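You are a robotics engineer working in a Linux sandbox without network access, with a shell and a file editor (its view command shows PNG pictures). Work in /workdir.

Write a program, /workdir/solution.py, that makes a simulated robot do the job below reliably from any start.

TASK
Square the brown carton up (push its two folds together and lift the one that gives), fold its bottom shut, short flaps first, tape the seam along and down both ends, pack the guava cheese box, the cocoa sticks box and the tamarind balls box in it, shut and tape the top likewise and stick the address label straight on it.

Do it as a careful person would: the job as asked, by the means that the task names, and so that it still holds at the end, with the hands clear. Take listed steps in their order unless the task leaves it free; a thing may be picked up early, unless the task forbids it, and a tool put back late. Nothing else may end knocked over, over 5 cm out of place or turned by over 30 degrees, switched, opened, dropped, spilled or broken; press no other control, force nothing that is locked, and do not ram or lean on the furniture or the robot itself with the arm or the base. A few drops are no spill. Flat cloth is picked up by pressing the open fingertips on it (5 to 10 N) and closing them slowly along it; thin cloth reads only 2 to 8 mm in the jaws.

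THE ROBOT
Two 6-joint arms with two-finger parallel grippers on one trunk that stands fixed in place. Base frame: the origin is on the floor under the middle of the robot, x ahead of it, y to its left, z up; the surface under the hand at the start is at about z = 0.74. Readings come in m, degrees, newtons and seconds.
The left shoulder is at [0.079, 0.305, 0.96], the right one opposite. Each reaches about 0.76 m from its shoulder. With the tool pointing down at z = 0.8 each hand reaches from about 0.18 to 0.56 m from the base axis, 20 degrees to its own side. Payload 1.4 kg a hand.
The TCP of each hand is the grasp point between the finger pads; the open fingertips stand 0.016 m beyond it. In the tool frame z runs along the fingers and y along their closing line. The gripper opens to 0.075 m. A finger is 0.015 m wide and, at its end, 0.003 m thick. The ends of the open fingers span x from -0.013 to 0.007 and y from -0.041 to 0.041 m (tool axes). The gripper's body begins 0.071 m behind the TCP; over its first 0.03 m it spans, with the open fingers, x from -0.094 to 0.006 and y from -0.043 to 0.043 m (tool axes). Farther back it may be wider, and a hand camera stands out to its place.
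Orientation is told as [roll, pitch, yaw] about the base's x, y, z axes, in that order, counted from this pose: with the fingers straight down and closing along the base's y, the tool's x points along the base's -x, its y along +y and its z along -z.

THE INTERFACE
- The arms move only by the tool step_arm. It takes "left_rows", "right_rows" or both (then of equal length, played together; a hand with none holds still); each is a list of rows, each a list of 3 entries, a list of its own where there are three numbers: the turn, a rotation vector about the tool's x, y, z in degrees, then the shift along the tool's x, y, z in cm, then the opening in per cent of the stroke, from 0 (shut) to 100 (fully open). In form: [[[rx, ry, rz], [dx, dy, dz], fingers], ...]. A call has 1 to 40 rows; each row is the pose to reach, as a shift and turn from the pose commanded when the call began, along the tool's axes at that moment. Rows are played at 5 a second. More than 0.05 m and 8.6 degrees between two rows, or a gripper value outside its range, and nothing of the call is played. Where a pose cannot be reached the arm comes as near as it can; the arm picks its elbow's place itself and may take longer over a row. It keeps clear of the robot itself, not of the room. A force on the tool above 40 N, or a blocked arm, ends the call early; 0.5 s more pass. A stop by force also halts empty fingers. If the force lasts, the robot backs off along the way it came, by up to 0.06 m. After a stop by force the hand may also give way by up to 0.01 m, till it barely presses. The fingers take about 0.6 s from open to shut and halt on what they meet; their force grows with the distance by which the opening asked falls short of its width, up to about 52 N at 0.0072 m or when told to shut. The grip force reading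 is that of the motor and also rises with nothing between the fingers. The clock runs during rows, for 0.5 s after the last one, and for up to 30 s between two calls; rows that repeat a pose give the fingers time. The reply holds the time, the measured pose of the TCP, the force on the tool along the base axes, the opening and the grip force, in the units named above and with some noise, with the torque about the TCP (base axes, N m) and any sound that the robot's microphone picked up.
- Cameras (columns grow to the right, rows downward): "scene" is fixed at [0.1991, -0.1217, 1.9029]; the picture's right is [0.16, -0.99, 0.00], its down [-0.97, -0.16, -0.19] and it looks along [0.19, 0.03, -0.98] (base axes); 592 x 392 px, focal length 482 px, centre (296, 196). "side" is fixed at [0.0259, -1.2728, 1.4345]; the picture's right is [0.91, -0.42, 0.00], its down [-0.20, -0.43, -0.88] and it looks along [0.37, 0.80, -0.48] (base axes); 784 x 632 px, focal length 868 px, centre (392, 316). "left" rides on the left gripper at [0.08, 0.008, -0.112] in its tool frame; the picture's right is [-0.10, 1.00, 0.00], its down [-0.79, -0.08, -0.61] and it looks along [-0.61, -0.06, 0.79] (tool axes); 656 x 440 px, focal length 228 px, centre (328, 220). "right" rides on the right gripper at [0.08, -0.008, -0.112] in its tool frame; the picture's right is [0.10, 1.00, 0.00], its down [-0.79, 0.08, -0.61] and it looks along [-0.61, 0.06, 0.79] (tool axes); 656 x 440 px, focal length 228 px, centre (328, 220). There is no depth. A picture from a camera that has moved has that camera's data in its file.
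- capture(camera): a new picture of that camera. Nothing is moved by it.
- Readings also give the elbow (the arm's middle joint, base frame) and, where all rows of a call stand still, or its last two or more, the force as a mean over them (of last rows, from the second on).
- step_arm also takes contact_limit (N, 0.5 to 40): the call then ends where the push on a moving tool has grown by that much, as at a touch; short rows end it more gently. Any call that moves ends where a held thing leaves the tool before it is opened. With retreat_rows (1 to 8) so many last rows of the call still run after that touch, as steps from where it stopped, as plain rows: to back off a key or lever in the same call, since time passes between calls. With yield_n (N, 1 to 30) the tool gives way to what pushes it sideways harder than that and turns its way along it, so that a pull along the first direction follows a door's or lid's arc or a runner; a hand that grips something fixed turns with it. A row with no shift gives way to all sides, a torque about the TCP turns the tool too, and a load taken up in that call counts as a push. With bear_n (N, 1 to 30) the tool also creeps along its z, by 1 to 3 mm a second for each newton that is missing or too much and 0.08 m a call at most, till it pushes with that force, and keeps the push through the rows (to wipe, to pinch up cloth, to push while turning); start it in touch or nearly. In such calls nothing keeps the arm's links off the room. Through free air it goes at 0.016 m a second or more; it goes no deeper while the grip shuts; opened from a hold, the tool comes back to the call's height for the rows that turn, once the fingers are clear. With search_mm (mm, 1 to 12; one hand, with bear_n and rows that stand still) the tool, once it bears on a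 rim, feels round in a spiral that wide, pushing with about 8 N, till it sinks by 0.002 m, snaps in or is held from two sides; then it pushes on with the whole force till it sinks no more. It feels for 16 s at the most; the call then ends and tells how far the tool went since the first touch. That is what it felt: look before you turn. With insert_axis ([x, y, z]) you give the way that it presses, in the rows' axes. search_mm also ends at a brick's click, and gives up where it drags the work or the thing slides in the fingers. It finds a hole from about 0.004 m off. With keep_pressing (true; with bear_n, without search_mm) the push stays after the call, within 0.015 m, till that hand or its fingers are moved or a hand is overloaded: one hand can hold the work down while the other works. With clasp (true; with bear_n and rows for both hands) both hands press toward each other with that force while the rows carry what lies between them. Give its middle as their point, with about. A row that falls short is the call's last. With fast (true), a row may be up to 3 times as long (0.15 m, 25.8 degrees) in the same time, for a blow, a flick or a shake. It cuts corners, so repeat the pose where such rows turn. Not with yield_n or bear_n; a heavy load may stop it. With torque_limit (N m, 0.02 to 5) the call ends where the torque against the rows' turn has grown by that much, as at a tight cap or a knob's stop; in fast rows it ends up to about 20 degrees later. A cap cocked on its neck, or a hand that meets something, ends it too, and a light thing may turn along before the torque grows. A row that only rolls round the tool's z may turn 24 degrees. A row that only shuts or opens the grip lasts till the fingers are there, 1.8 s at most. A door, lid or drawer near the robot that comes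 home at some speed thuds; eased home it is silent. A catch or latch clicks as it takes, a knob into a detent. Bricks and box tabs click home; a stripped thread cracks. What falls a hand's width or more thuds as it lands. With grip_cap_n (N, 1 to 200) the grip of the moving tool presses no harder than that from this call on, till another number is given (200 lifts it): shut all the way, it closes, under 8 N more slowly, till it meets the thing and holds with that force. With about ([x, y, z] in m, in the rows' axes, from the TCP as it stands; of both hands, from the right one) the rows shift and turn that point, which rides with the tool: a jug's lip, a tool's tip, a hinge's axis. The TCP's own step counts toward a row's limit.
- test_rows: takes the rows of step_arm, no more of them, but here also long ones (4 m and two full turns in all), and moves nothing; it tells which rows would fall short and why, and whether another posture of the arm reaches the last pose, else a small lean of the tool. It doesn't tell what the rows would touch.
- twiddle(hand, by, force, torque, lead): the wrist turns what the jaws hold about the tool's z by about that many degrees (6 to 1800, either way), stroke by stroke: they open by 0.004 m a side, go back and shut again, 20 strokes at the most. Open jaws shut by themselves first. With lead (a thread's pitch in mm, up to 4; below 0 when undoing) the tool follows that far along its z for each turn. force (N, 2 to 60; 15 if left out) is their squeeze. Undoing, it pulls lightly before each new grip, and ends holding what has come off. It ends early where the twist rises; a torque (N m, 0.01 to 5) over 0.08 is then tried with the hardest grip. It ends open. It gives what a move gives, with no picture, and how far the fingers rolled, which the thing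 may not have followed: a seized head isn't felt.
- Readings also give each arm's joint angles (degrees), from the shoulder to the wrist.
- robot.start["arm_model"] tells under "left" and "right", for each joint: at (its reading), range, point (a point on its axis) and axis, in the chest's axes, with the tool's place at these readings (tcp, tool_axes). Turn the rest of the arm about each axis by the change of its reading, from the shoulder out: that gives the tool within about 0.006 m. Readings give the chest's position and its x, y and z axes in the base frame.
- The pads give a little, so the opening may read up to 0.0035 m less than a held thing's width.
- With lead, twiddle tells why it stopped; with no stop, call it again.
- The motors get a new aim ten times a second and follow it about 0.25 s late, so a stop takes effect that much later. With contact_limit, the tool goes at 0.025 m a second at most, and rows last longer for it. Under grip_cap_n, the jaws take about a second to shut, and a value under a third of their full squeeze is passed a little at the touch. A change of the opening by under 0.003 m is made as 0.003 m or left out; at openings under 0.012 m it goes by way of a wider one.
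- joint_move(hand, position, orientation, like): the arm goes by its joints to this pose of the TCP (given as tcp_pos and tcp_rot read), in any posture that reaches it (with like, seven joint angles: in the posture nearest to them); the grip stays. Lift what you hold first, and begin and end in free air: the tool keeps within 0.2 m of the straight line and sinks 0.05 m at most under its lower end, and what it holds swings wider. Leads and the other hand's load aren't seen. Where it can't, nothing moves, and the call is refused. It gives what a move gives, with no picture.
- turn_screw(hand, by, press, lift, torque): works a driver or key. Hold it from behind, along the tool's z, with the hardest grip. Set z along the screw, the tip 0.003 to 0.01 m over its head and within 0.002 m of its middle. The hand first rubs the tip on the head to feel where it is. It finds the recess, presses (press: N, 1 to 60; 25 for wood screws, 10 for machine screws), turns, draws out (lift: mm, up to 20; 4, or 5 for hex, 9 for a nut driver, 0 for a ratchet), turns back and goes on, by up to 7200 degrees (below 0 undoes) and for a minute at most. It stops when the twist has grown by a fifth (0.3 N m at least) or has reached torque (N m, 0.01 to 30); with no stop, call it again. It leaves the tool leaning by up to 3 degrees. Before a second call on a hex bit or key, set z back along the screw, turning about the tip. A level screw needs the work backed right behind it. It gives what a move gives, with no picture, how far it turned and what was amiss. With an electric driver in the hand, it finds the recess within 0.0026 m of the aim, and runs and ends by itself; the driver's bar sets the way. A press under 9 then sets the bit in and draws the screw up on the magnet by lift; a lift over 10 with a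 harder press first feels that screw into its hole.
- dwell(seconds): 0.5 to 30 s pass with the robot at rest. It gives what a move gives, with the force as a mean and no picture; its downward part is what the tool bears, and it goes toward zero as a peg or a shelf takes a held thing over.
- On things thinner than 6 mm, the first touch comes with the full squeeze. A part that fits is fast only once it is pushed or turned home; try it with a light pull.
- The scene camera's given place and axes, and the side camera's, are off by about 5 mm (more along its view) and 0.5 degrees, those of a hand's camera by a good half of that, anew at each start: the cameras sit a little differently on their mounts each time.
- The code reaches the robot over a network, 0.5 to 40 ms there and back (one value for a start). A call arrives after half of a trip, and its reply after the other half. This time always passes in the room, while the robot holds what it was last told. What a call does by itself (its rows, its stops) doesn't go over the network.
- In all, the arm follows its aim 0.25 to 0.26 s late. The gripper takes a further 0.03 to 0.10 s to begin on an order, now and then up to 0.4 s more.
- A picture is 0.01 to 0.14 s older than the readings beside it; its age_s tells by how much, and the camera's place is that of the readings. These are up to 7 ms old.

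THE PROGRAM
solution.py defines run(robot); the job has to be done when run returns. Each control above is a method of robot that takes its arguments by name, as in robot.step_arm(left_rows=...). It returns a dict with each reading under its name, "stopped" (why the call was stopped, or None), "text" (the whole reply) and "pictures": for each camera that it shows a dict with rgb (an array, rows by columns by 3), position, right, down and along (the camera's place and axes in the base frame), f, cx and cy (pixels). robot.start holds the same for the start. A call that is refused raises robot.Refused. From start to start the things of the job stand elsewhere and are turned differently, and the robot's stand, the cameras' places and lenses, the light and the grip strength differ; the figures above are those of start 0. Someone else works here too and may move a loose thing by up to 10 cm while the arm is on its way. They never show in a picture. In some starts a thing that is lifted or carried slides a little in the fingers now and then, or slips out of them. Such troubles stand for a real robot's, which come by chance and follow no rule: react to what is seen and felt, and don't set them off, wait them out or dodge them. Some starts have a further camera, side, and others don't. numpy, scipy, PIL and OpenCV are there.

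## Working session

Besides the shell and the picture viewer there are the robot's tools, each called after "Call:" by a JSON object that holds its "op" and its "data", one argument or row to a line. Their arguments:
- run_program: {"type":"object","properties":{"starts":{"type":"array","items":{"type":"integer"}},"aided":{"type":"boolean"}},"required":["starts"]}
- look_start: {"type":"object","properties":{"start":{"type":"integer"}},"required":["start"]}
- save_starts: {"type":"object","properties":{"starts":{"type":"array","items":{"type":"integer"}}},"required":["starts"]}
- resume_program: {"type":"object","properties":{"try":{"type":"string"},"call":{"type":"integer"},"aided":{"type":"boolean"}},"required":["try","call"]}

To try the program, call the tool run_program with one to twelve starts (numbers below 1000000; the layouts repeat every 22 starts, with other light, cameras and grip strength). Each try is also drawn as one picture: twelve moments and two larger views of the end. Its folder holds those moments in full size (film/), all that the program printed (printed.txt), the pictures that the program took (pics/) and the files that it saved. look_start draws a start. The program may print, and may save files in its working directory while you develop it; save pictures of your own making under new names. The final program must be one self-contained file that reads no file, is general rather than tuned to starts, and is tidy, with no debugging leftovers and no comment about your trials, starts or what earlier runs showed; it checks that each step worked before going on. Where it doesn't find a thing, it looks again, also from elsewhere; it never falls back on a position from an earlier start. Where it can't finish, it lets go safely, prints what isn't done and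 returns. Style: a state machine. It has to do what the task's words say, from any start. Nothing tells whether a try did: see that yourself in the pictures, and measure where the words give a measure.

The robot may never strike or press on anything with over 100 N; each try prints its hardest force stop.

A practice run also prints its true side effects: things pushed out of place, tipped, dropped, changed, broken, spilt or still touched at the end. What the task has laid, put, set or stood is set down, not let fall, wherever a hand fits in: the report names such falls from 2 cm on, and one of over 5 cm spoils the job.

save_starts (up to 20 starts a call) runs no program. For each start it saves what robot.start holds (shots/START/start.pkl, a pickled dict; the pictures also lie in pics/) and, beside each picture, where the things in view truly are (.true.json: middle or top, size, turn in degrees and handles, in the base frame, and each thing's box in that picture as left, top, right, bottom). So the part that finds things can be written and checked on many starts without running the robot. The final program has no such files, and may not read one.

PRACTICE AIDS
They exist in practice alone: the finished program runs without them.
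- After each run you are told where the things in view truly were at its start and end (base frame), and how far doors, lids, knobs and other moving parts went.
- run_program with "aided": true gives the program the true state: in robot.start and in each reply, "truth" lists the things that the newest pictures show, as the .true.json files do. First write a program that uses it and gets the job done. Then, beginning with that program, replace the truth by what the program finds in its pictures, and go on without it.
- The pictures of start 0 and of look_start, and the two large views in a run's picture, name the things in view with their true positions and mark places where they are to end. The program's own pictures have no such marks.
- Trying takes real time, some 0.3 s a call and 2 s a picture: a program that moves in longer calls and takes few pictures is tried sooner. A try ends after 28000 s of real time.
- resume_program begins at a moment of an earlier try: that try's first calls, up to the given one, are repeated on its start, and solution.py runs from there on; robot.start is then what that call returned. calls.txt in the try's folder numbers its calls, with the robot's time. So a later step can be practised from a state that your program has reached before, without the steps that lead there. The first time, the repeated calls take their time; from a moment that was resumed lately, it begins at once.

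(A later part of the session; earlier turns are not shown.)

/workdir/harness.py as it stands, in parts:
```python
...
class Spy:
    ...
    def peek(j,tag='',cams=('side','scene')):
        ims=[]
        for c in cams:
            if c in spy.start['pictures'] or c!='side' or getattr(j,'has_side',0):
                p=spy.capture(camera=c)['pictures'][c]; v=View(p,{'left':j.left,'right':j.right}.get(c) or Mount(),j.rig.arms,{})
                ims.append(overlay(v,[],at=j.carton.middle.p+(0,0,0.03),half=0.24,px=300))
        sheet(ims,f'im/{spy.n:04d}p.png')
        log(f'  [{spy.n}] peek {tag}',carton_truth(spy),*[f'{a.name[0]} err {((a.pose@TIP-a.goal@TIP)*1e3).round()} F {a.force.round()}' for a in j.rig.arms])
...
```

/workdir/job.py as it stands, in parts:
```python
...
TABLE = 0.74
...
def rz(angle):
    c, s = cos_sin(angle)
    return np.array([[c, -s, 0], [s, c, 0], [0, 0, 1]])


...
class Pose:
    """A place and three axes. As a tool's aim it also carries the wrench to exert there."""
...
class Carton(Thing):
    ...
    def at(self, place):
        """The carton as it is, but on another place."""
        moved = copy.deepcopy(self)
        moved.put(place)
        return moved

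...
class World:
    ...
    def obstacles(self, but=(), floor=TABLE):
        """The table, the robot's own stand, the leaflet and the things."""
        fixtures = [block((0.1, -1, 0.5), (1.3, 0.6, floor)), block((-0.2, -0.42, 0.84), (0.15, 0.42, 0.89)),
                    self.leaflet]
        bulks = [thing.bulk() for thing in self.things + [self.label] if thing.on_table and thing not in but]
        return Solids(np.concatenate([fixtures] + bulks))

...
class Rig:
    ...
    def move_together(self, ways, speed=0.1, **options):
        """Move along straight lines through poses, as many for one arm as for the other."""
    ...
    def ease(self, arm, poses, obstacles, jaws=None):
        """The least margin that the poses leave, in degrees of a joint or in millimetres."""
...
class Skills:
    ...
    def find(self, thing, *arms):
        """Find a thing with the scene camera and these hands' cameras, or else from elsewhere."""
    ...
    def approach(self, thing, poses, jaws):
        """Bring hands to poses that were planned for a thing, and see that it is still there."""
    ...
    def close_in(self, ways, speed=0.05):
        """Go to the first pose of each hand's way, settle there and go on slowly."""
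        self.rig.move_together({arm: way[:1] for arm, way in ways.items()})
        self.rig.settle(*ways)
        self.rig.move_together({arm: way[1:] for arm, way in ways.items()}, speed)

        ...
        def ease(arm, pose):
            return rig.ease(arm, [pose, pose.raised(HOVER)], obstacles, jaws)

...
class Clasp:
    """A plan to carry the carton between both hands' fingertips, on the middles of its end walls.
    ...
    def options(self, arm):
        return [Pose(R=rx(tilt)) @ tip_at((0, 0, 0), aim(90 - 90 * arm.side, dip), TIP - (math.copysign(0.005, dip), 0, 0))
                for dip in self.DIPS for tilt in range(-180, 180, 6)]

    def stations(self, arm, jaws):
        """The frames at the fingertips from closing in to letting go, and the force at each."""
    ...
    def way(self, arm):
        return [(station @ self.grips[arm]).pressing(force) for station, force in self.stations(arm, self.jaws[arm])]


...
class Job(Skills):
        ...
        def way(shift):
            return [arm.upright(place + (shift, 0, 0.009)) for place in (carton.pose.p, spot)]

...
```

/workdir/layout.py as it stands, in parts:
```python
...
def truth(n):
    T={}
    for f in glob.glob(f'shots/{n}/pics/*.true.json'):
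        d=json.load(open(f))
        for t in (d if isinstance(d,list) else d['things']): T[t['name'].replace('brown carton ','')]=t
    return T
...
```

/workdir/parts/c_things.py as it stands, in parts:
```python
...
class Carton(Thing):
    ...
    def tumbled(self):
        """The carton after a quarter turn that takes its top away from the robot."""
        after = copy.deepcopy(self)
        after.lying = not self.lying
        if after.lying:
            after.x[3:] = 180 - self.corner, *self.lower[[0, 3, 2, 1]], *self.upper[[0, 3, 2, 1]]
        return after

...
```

View /workdir/tmp/a.png

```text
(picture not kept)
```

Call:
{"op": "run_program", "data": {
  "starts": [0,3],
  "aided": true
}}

```text
start 0: the program ran to its end; ended at 433 s after 266 calls; force stops 0; side effects: none; picture: runs/075_start0/film.png
truly, at the start (base frame, m): brown carton middle [0.417, -0.239, 0.742], turned -63.0 degrees; guava cheese box middle [0.467, -0.025, 0.756], turned -93.0 degrees; brown carton inside top [0.377, -0.259, 0.813], turned -63.0 degrees; cocoa sticks box middle [0.634, -0.162, 0.758], turned -8.0 degrees; tamarind balls box middle [0.324, -0.055, 0.759], turned 12.0 degrees; address label middle [0.603, 0.012, 0.815], turned -104.0 degrees; brown carton left bottom flap middle [0.327, -0.245, 0.748], turned to 0.0 degrees (shut 90.0, open 0.0); brown carton front bottom flap middle [0.34, -0.278, 0.742], turned to 0.0 degrees (shut 90.0, open 0.0); brown carton left wall middle [0.401, -0.207, 0.748], turned to 2.0 degrees (shut 90.0, open 0.0); brown carton back bottom flap middle [0.405, -0.403, 0.751], turned to 0.0 degrees (shut 90.0, open 0.0); brown carton right bottom flap middle [0.424, -0.432, 0.744], turned to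 -0.0 degrees (shut 90.0, open 0.0); brown carton back wall middle [0.481, -0.363, 0.751], turned to 178.0 degrees (shut 90.0, open 0.0); brown carton left top flap middle [0.474, -0.17, 0.748], turned to 0.0 degrees (shut 90.0, open 0.0); brown carton front top flap middle [0.493, -0.199, 0.742], turned to 0.0 degrees (shut 90.0, open 0.0); brown carton back top flap middle [0.558, -0.323, 0.751], turned to 0.0 degrees (shut 90.0, open 0.0); brown carton right top flap middle [0.571, -0.356, 0.744], turned to -0.0 degrees (shut 90.0, open 0.0)
truly, at the end (base frame, m): brown carton middle [0.377, -0.178, 0.861], turned -58.0 degrees; brown carton inside top [0.438, -0.14, 0.906], turned -58.0 degrees; cocoa sticks box middle [0.634, -0.162, 0.758], turned -8.0 degrees; tamarind balls box middle [0.333, 0.127, 0.759], turned -91.0 degrees; address label middle [0.603, 0.012, 0.815], turned -104.0 degrees; brown carton left bottom flap middle [0.391, -0.072, 0.944], turned to 1.5 degrees (shut 90.0, open 0.0); brown carton front bottom flap middle [0.377, -0.178, 0.948], turned to -0.0 degrees (shut 90.0, open 0.0); brown carton left wall middle [0.39, -0.072, 0.861], turned to 69.9 degrees (shut 90.0, open 0.0); brown carton right bottom flap middle [0.503, -0.252, 0.944], turned to 1.2 degrees (shut 90.0, open 0.0); brown carton back bottom flap middle [0.517, -0.146, 0.948], turned to 0.2 degrees (shut 90.0, open 0.0); brown carton right wall middle [0.504, -0.252, 0.861], turned to 69.9 degrees (shut 90.0, open 0.0); brown carton back wall middle [0.517, -0.146, 0.861], turned to 110.1 degrees (shut 90.0, open 0.0); brown carton front top flap middle [0.378, -0.178, 0.775], turned to 0.9 degrees (shut 90.0, open 0.0); brown carton back top flap middle [0.516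, -0.146, 0.775], turned to 1.3 degrees (shut 90.0, open 0.0); brown carton right top flap middle [0.503, -0.252, 0.779], turned to 1.1 degrees (shut 90.0, open 0.0); label feeder middle [0.64, 0.003, 0.777], turned -104.0 degrees
truly, parts that move: brown carton left bottom flap turns from 90 (shut) to 0 (open) degrees: 0 at the start, 0 to 1.5 on the way, 1.5 at the end; brown carton front bottom flap turns from 90 (shut) to 0 (open) degrees: 0 at the start, 0 to 0.1 on the way, -0 at the end; brown carton left wall turns from 90 (shut) to 0 (open) degrees: 2 at the start, 2 to 135 on the way, 69.9 at the end; brown carton back bottom flap turns from 90 (shut) to 0 (open) degrees: 0 at the start, 0 to 0.2 on the way, 0.2 at the end; brown carton right bottom flap turns from 90 (shut) to 0 (open) degrees: -0 at the start, -0 to 1.2 on the way, 1.2 at the end; brown carton back wall turns from 90 (shut) to 0 (open) degrees: 178 at the start, 45 to 178 on the way, 110.1 at the end; brown carton left top flap turns from 90 (shut) to 0 (open) degrees: 0 at the start, 0 to 0.2 on the way, 0.2 at the end; brown carton front top flap turns from 90 (shut) to 0 (open) degrees: 0 at the start, 0 to 5.9 on the way, 0.9 at the end

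start 3: the program ran to its end; ended at 91 s after 49 calls; force stops 0; side effects: none; picture: runs/075_start3/film.png
truly, at the start (base frame, m): brown carton middle [0.505, -0.149, 0.742], turned -78.0 degrees; guava cheese box middle [0.475, 0.258, 0.756], turned -82.0 degrees; brown carton inside top [0.461, -0.158, 0.813], turned -78.0 degrees; cocoa sticks box middle [0.666, 0.059, 0.758], turned -1.0 degrees; tamarind balls box middle [0.498, 0.073, 0.759], turned -19.0 degrees; address label middle [0.684, 0.173, 0.815], turned -79.0 degrees; brown carton left bottom flap middle [0.417, -0.132, 0.748], turned to 0.0 degrees (shut 90.0, open 0.0); brown carton front bottom flap middle [0.421, -0.167, 0.742], turned to 0.0 degrees (shut 90.0, open 0.0); brown carton left wall middle [0.498, -0.114, 0.748], turned to 2.0 degrees (shut 90.0, open 0.0); brown carton back bottom flap middle [0.451, -0.304, 0.751], turned to 0.0 degrees (shut 90.0, open 0.0); brown carton left top flap middle [0.578, -0.097, 0.748], turned to 0.0 degrees (shut 90.0, open 0.0); brown carton right bottom flap middle [0.462, -0.337, 0.744], turned to -0.0 degrees (shut 90.0, open 0.0); brown carton back wall middle [0.535, -0.285, 0.751], turned to 178.0 degrees (shut 90.0, open 0.0); brown carton front top flap middle [0.589, -0.13, 0.742], turned to 0.0 degrees (shut 90.0, open 0.0); brown carton back top flap middle [0.619, -0.267, 0.751], turned to 0.0 degrees (shut 90.0, open 0.0); brown carton right top flap middle [0.623, -0.302, 0.744], turned to -0.0 degrees (shut 90.0, open 0.0)
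truly, at the end (base frame, m): guava cheese box middle [0.475, 0.258, 0.756], turned -82.0 degrees; brown carton inside top [0.461, -0.158, 0.813], turned -78.0 degrees; cocoa sticks box middle [0.666, 0.059, 0.758], turned -1.0 degrees; tamarind balls box middle [0.498, 0.073, 0.759], turned -19.0 degrees; address label middle [0.684, 0.173, 0.815], turned -79.0 degrees; red tape gun middle [0.51, -0.489, 0.769], turned 4.0 degrees
truly, parts that move: brown carton left bottom flap turns from 90 (shut) to 0 (open) degrees: 0 at the start, 0 to 0 on the way, 0 at the end; brown carton front bottom flap turns from 90 (shut) to 0 (open) degrees: 0 at the start, 0 to 0 on the way, 0 at the end; brown carton left wall turns from 90 (shut) to 0 (open) degrees: 2 at the start, 2 to 2 on the way, 2 at the end; brown carton back bottom flap turns from 90 (shut) to 0 (open) degrees: 0 at the start, 0 to 0 on the way, 0 at the end; brown carton left top flap turns from 90 (shut) to 0 (open) degrees: 0 at the start, 0 to 0 on the way, 0 at the end; brown carton right bottom flap turns from 90 (shut) to 0 (open) degrees: -0 at the start, -0 to -0 on the way, -0 at the end; brown carton back wall turns from 90 (shut) to 0 (open) degrees: 178 at the start, 178 to 178 on the way, 178 at the end; brown carton front top flap turns from 90 (shut) to 0 (open) degrees: 0 at the start, 0 to 0 on the way, 0 at the end
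```

```bash
cd /workdir; ./G | sed 's/botLFRB.*//'
```

```text
== runs/075_start0
[0] t=0 survey the table
    tape(-3,4,0.7) addr(-4,3,-3.6) brow(-2,4,0.7) guav(-2,2,0.4) coco(-4,4,0.2) tama(-3,3,0.6)
[47] t=76 lay out the work
[47] t=76 make room
  [52] tamar  0.77 [ 0.322 -0.051] 13 | [ 0.324 -0.055 12.   ]
  [65] tamar  0.56 [0.331 0.129] 90 | [  0.333   0.127 -91.   ]
  [69] guava  0.51 [ 0.465 -0.025] 88 | [  0.467  -0.025 -93.   ]
  [82] guava  0.45 [0.511 0.132] 90 | [  0.513   0.13  -90.   ]
[82] t=124 slide the flat carton into reach
  [87] brown  0.86 [ 0.448 -0.3  ] -63 2 0 0 0 0 0 0 0 0 | mid [ 0.449 -0.301  0.746] yaw None wall 2.0 
  [94] brown  0.85 [ 0.389 -0.173] -43 2 0 0 0 0 0 0 0 0 | mid [ 0.391 -0.176  0.746] yaw None wall 2.0 
  [98] brown  0.99 [ 0.389 -0.174] -43 2 0 0 0 0 0 0 0 0 | mid [ 0.391 -0.176  0.746] yaw None wall 2.0 
  [104] brown  0.95 [ 0.376 -0.119] -84 2 0 0 0 0 0 0 0 0 | mid [ 0.379 -0.122  0.746] yaw None wall 2.0 
  [108] brown  0.82 [ 0.377 -0.121] -84 2 0 0 0 0 0 0 0 0 | mid [ 0.379 -0.122  0.746] yaw None wall 2.0 
  [115] brown  0.81 [ 0.391 -0.169] -92 2 0 0 0 0 0 0 0 0 | mid [ 0.391 -0.17   0.746] yaw None wall 2.0 
[115] t=168 square the carton up
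  [122] brown  0.98 [ 0.389 -0.167] -92 2 0 0 0 0 0 0 0 0 | mid [ 0.391 -0.17   0.746] yaw -92.0 wall 2.0 
  [145] brown  0.98 [ 0.392 -0.114] -93 84 -2 1 0 1 -2 0 1 0 | mid [ 0.395 -0.114  0.813] yaw -93.0 wall 84.2 
  [152] brown  0.94 [ 0.393 -0.11 ] -92 84 0 -0 -0 2 3 -6 -0 1 | mid [ 0.395 -0.114  0.813] yaw -93.0 wall 84.2 
  [172] brown  0.99 [ 0.393 -0.106] -92 90 1 -1 -2 2 -2 -6 -1 -1 | mid [ 0.396 -0.107  0.813] yaw -93.0 wall 89.5 
[172] t=263 stand it on its top
  [179] brown  0.99 [ 0.393 -0.105] -93 90 0 -0 -0 2 4 -2 -1 0 | mid [ 0.396 -0.107  0.813] yaw -93.0 wall 89.5 
  [190] brown  0.74 [ 0.372 -0.114] -109 92 -2 2 -5 1 -1 -10 -1 -1 | mid [ 0.386 -0.114  0.814] yaw -91.0 wall 89.5 
  [197] brown  0.85 [ 0.384 -0.104] -121 94 -2 2 -5 2 -1 -10 -1 1 | mid [ 0.386 -0.114  0.814] yaw -91.0 wall 89.5 
   again: the brown carton has moved
[197] t=313 stand it on its top
  [202] brown  0.80 [ 0.381 -0.102] -121 98 -2 2 -7 3 -1 -10 1 -0 | mid [ 0.384 -0.105  0.814] yaw -94.0 wall 90.0 
  [212] brown  0.65 [ 0.363 -0.144] -82 91 2 2 -5 1 -1 -10 -1 1 | mid [ 0.352 -0.152  0.814] yaw None wall 89.7 
  [219] brown  0.81 [ 0.316 -0.149] -94 90 5 4 -5 1 -1 -12 1 1 | mid [ 0.352 -0.152  0.814] yaw -94.0 wall 89.7 
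   again: the brown carton has moved
[219] t=357 stand it on its top
  [224] brown  0.88 [ 0.359 -0.151] -102 96 6 5 7 -1 -5 -12 -2 2 | mid [ 0.352 -0.152  0.813] yaw -94.0 wall 89.7 
   again: the brown carton has moved
[224] t=362 stand it on its top
  [229] brown  0.89 [ 0.349 -0.149] -105 101 8 5 8 -5 -6 -12 -2 2 | mid [ 0.352 -0.152  0.813] yaw -94.0 wall 89.7 
  [240] brown  0.87 [ 0.357 -0.183] -98 84 -1 2 -2 -12 6 -3 4 7 | mid [ 0.325 -0.179  0.814] yaw -99.0 wall 86.0 
  [247] brown  0.98 [ 0.323 -0.176] -98 86 -1 -1 1 -7 1 1 -0 1 | mid [ 0.325 -0.179  0.814] yaw -99.0 wall 86.0 
   again: the brown carton has moved
[247] t=402 stand it on its top
  [253] brown  0.98 [ 0.322 -0.177] -98 86 -3 -6 1 -5 -1 -1 -1 2 | mid [ 0.325 -0.179  0.813] yaw -99.0 wall 86.0 
  [264] brown  0.73 [ 0.437 -0.165] -68 80 6 -0 5 -9 1 0 -0 1 | mid [ 0.447 -0.162  0.862] yaw -58.0 wall 69.9 
   TROUBLE: there is no way to shift the carton ['stand_up:1545', 'centre:1529', 'choose:1053']
  [266] peek trouble mid [ 0.447 -0.162  0.862] yaw -58.0 wall 69.9 
[266] t=433 end
== runs/075_start3
[0] t=0 survey the table
   TROUBLE: the address label is not to be seen ['survey:1291']
  [49] peek trouble mid None yaw None wall nan 
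[49] t=88 end
```

```bash
cd /workdir && cat > exp.py <<'E'
from dev import *
def run(j,log,save):
    rig,c,L,R=j.rig,j.carton,j.left,j.right
    O=j.world.obstacles(but=[c])
    for both in (0,1):
        k=Clasp(rig,c,c.tumbled().at(Pose((0.40,-0.11,TABLE),rz(-94))),O)
        if both:
            k.jaws[R]=k.JAWS; st=k.stations(R,k.JAWS); k.grips[R]=max(k.options(R),key=lambda g:rig.ease(R,[s@g for s,_ in st],O,k.JAWS))
        log({a.name:(k.jaws[a],k.grips[a].R[:,2].round(2)) for a in rig.arms})
        j.approach(c,{a:k.way(a)[0] for a in rig.arms},k.jaws); W={a:k.way(a) for a in rig.arms}
        j.close_in({a:w[1:5] for a,w in W.items()}); j.peek('up',['side'])
        for s in ((5,6,7),(8,9),(10,11)):
            rig.move_together({a:[w[i] for i in s] for a,w in W.items()},0.06); j.peek(s,['side'])
        rig.move_together({a:w[12:] if both else w[10::-1] for a,w in W.items()},0.06); j.peek('end',['side'])
E
EXP=1 ./R 075_start0 172
```

```text
/workdir/runs/075_start0/st/172.pkl
```

Call:
{"op": "resume_program", "data": {
  "try": "075_start0",
  "call": 172,
  "aided": true
}}

```text
start 0: the program ran to its end; ended at 294 s after 22 calls; force stops 0; side effects: parcel left is still touched; picture: runs/076_start0/film.png
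truly, at the start (base frame, m): brown carton middle [0.417, -0.239, 0.742], turned -63.0 degrees; guava cheese box middle [0.467, -0.025, 0.756], turned -93.0 degrees; brown carton inside top [0.377, -0.259, 0.813], turned -63.0 degrees; cocoa sticks box middle [0.634, -0.162, 0.758], turned -8.0 degrees; tamarind balls box middle [0.324, -0.055, 0.759], turned 12.0 degrees; address label middle [0.603, 0.012, 0.815], turned -104.0 degrees; brown carton left bottom flap middle [0.327, -0.245, 0.748], turned to 0.0 degrees (shut 90.0, open 0.0); brown carton front bottom flap middle [0.34, -0.278, 0.742], turned to 0.0 degrees (shut 90.0, open 0.0); brown carton left wall middle [0.401, -0.207, 0.748], turned to 2.0 degrees (shut 90.0, open 0.0); brown carton back bottom flap middle [0.405, -0.403, 0.751], turned to 0.0 degrees (shut 90.0, open 0.0); brown carton right bottom flap middle [0.424, -0.432, 0.744], turned to -0.0 degrees (shut 90.0, open 0.0); brown carton back wall middle [0.481, -0.363, 0.751], turned to 178.0 degrees (shut 90.0, open 0.0); brown carton left top flap middle [0.474, -0.17, 0.748], turned to 0.0 degrees (shut 90.0, open 0.0); brown carton front top flap middle [0.493, -0.199, 0.742], turned to 0.0 degrees (shut 90.0, open 0.0); brown carton back top flap middle [0.558, -0.323, 0.751], turned to 0.0 degrees (shut 90.0, open 0.0); brown carton right top flap middle [0.571, -0.356, 0.744], turned to -0.0 degrees (shut 90.0, open 0.0)
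truly, at the end (base frame, m): brown carton middle [0.409, -0.002, 0.742], turned -100.0 degrees; guava cheese box middle [0.516, 0.136, 0.756], turned -92.0 degrees; brown carton inside top [0.365, 0.005, 0.813], turned -100.0 degrees; cocoa sticks box middle [0.634, -0.162, 0.758], turned -8.0 degrees; tamarind balls box middle [0.332, 0.155, 0.759], turned -99.0 degrees; address label middle [0.603, 0.012, 0.815], turned -104.0 degrees; brown carton left wall middle [0.418, 0.049, 0.789], turned to 39.0 degrees (shut 90.0, open 0.0); brown carton left bottom flap middle [0.337, 0.063, 0.789], turned to 1.5 degrees (shut 90.0, open 0.0); brown carton left top flap middle [0.499, 0.034, 0.789], turned to 0.0 degrees (shut 90.0, open 0.0); brown carton right wall middle [0.381, -0.161, 0.786], turned to 39.0 degrees (shut 90.0, open 0.0); brown carton front bottom flap middle [0.324, 0.013, 0.742], turned to 0.0 degrees (shut 90.0, open 0.0); brown carton right top flap middle [0.462, -0.175, 0.786], turned to 0.0 degrees (shut 90.0, open 0.0); brown carton front top flap middle [0.494, -0.018, 0.742], turned to 1.1 degrees (shut 90.0, open 0.0); brown carton right bottom flap middle [0.3, -0.146, 0.786], turned to -0.0 degrees (shut 90.0, open 0.0); brown carton back wall middle [0.39, -0.109, 0.834], turned to 141.0 degrees (shut 90.0, open 0.0); brown carton back top flap middle [0.475, -0.125, 0.834], turned to 0.1 degrees (shut 90.0, open 0.0)
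truly, parts that move: brown carton left bottom flap turns from 90 (shut) to 0 (open) degrees: 0 at the start, 0 to 1.5 on the way, 1.5 at the end; brown carton front bottom flap turns from 90 (shut) to 0 (open) degrees: 0 at the start, 0 to 0 on the way, 0 at the end; brown carton left wall turns from 90 (shut) to 0 (open) degrees: 2 at the start, 2 to 135 on the way, 39 at the end; brown carton back bottom flap turns from 90 (shut) to 0 (open) degrees: 0 at the start, 0 to 0.2 on the way, 0.2 at the end; brown carton right bottom flap turns from 90 (shut) to 0 (open) degrees: -0 at the start, -0 to -0 on the way, -0 at the end; brown carton back wall turns from 90 (shut) to 0 (open) degrees: 178 at the start, 45 to 178 on the way, 141 at the end; brown carton left top flap turns from 90 (shut) to 0 (open) degrees: 0 at the start, 0 to 0 on the way, 0 at the end; brown carton front top flap turns from 90 (shut) to 0 (open) degrees: 0 at the start, 0 to 1.1 on the way, 1.1 at the end
```

```bash
cd /workdir && X=brown W=230 ./G | sed 's/botLFRB.*l err/l err/'; ./M 076_0:p
```

```text
== runs/076_start0
{'left': (0, array([ 0.93,  0.21, -0.29])), 'right': (0.055, array([-0.82,  0.55, -0.18]))}
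  [183] peek up mid [ 0.397 -0.108  0.897] yaw -93.0 wall 90.3 l err [ 1. -0. -1.] F [ 5.  6. -4.] r err [-1.  1. -2.] F [ 0. -7. -4.]
  [185] peek (5, 6, 7) mid [ 0.386 -0.088  0.813] yaw -104.0 wall 82.2 l err [-8. -9.  8.] F [-3.  3.  2.] r err [-8.  8.  8.] F [-3.  1.  1.]
  [187] peek (8, 9) mid [ 0.386 -0.088  0.813] yaw -104.0 wall 82.2 l err [ -8. -10.  10.] F [-2.  2.  2.] r err [-5.  8. 12.] F [-4.  2. -0.]
  [189] peek (10, 11) mid [ 0.386 -0.088  0.813] yaw -104.0 wall 82.2 l err [ -8. -10.  10.] F [-1.  1.  4.] r err [-1.  8. 13.] F [-5.  1.  0.]
  [191] peek end mid [ 0.399 -0.056  0.788] yaw -100.0 wall 39.0 l err [ 2. -0.  2.] F [ 1. -2. -3.] r err [-0.  0. -2.] F [ 0.  2. -4.]
{'left': (0, array([ 0.93,  0.21, -0.29])), 'right': (0.055, array([-0.82,  0.55, -0.18]))}
Traceback (most recent call last):
  File "/workdir/harness.py", line 70, in run
    try: exp.run(j,log,save)
         ~~~~~~~^^^^^^^^^^^^
  File "/workdir/exp.py", line 10, in run
    j.approach(c,{a:k.way(a)[0] for a in rig.arms},k.jaws); W={a:k.way(a) for a in rig.arms}
    ~~~~~~~~~~^^^^^^^^^^^^^^^^^^^^^^^^^^^^^^^^^^^^^^^^^^^^
  File "/workdir/job.py", line 1115, in approach
    raise Moved(f'the {thing.name} has moved')
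```

View /workdir/tmp/a.png

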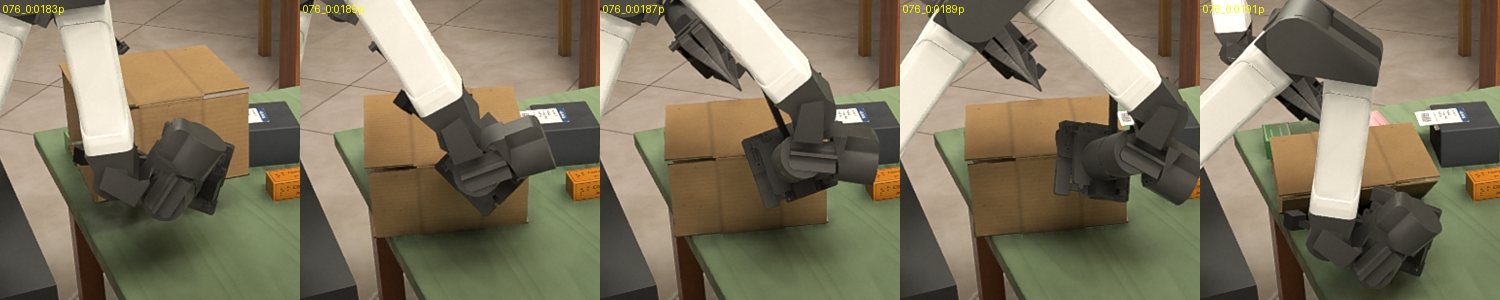

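```bash
cd /workdir && cat > exp.py <<'E'
from dev import *
def run(j,log,save):
    rig,c,L,R=j.rig,j.carton,j.left,j.right
    O=j.world.obstacles(but=[c]+j.world.boxes)
    for dips,F in (((10,-26),14),((10,-26),14),((15,-30),14),((15,-30),14),((19,-34),14)):
        k=Clasp(rig,c,c.tumbled().at(Pose((0.40,-0.11,TABLE),rz(-95))),O); k.FORCE=F
        for a,d in zip(rig.arms,dips):
            k.DIPS=[d]; k.jaws[a]=k.JAWS; st=k.stations(a,k.JAWS); e=lambda g:min(rig.ease(a,[s@g],O,k.JAWS) for s,_ in st); k.grips[a]=max(k.options(a),key=e); log(a.name,d,round(e(k.grips[a])))
        j.approach(c,{a:k.way(a)[0] for a in rig.arms},k.jaws); W={a:k.way(a) for a in rig.arms}
        j.close_in({a:w[1:8] for a,w in W.items()}); j.peek('30',['side'])
        if rig.robot.truth['left wall']['centre'][2]<0.86: return
        rig.move_together({a:w[8:12] for a,w in W.items()},0.06); j.peek('90',['side'])
        if rig.robot.truth['left wall']['centre'][2]<0.86: return
        rig.move_together({a:w[12:] for a,w in W.items()},0.06); c.x,c.lying=k.after.x.copy(),k.after.lying; j.find(c,L,R)
E
EXP=1 ./R 075_start0 172
```

```text
/workdir/runs/075_start0/st/172.pkl
```

Call:
{"op": "resume_program", "data": {
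  "try": "075_start0",
  "call": 172,
  "aided": true
}}

```text
start 0: the program ran to its end; ended at 287 s after 13 calls; force stops 0; side effects: parcel back is still touched; parcel back top is still touched; picture: runs/077_start0/film.png
truly, at the start (base frame, m): brown carton middle [0.417, -0.239, 0.742], turned -63.0 degrees; guava cheese box middle [0.467, -0.025, 0.756], turned -93.0 degrees; brown carton inside top [0.377, -0.259, 0.813], turned -63.0 degrees; cocoa sticks box middle [0.634, -0.162, 0.758], turned -8.0 degrees; tamarind balls box middle [0.324, -0.055, 0.759], turned 12.0 degrees; address label middle [0.603, 0.012, 0.815], turned -104.0 degrees; brown carton left bottom flap middle [0.327, -0.245, 0.748], turned to 0.0 degrees (shut 90.0, open 0.0); brown carton front bottom flap middle [0.34, -0.278, 0.742], turned to 0.0 degrees (shut 90.0, open 0.0); brown carton left wall middle [0.401, -0.207, 0.748], turned to 2.0 degrees (shut 90.0, open 0.0); brown carton back bottom flap middle [0.405, -0.403, 0.751], turned to 0.0 degrees (shut 90.0, open 0.0); brown carton right bottom flap middle [0.424, -0.432, 0.744], turned to -0.0 degrees (shut 90.0, open 0.0); brown carton back wall middle [0.481, -0.363, 0.751], turned to 178.0 degrees (shut 90.0, open 0.0); brown carton left top flap middle [0.474, -0.17, 0.748], turned to 0.0 degrees (shut 90.0, open 0.0); brown carton front top flap middle [0.493, -0.199, 0.742], turned to 0.0 degrees (shut 90.0, open 0.0); brown carton back top flap middle [0.558, -0.323, 0.751], turned to 0.0 degrees (shut 90.0, open 0.0); brown carton right top flap middle [0.571, -0.356, 0.744], turned to -0.0 degrees (shut 90.0, open 0.0)
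truly, at the end (base frame, m): brown carton middle [0.376, -0.086, 0.742], turned -99.0 degrees; guava cheese box middle [0.513, 0.13, 0.756], turned -90.0 degrees; brown carton inside top [0.332, -0.08, 0.813], turned -99.0 degrees; cocoa sticks box middle [0.634, -0.162, 0.758], turned -8.0 degrees; tamarind balls box middle [0.333, 0.127, 0.759], turned -91.0 degrees; address label middle [0.603, 0.012, 0.815], turned -104.0 degrees; brown carton left wall middle [0.391, 0.007, 0.813], turned to 79.5 degrees (shut 90.0, open 0.0); brown carton right wall middle [0.358, -0.205, 0.812], turned to 79.5 degrees (shut 90.0, open 0.0); brown carton right top flap middle [0.439, -0.217, 0.812], turned to 0.0 degrees (shut 90.0, open 0.0); brown carton left top flap middle [0.472, -0.006, 0.813], turned to 0.0 degrees (shut 90.0, open 0.0); brown carton back wall middle [0.372, -0.112, 0.883], turned to 100.5 degrees (shut 90.0, open 0.0); brown carton back top flap middle [0.458, -0.125, 0.883], turned to 0.1 degrees (shut 90.0, open 0.0); brown carton left bottom flap middle [0.309, 0.019, 0.813], turned to 0.0 degrees (shut 90.0, open 0.0); brown carton right bottom flap middle [0.277, -0.192, 0.812], turned to -0.0 degrees (shut 90.0, open 0.0); brown carton back bottom flap middle [0.287, -0.098, 0.883], turned to 0.2 degrees (shut 90.0, open 0.0); brown carton front top flap middle [0.462, -0.1, 0.742], turned to 1.1 degrees (shut 90.0, open 0.0)
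truly, parts that move: brown carton left bottom flap turns from 90 (shut) to 0 (open) degrees: 0 at the start, 0 to 0 on the way, 0 at the end; brown carton front bottom flap turns from 90 (shut) to 0 (open) degrees: 0 at the start, 0 to 0 on the way, 0 at the end; brown carton left wall turns from 90 (shut) to 0 (open) degrees: 2 at the start, 2 to 105.1 on the way, 79.5 at the end; brown carton back bottom flap turns from 90 (shut) to 0 (open) degrees: 0 at the start, 0 to 0.2 on the way, 0.2 at the end; brown carton right bottom flap turns from 90 (shut) to 0 (open) degrees: -0 at the start, -0 to -0 on the way, -0 at the end; brown carton back wall turns from 90 (shut) to 0 (open) degrees: 178 at the start, 74.9 to 178 on the way, 100.5 at the end; brown carton left top flap turns from 90 (shut) to 0 (open) degrees: 0 at the start, 0 to 0 on the way, 0 at the end; brown carton front top flap turns from 90 (shut) to 0 (open) degrees: 0 at the start, 0 to 1.3 on the way, 1.1 at the end
```

```bash
cd /workdir && X=brown W=230 ./G | sed 's/botLFRB.*l err/l err/'
```

```text
== runs/077_start0
left 10 1
right -26 5
  [183] peek 30 mid [ 0.378 -0.108  0.862] yaw -101.0 wall 105.1 l err [-9. -6.  8.] F [-4.  3.  1.] r err [-3.  6.  3.] F [-3.  2.  1.]
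  [185] peek 90 mid [ 0.374 -0.099  0.812] yaw -99.0 wall 79.5 l err [-2. -7. 11.] F [ 6. -3.  3.] r err [3. 7. 3.] F [-0. -1.  2.]
```

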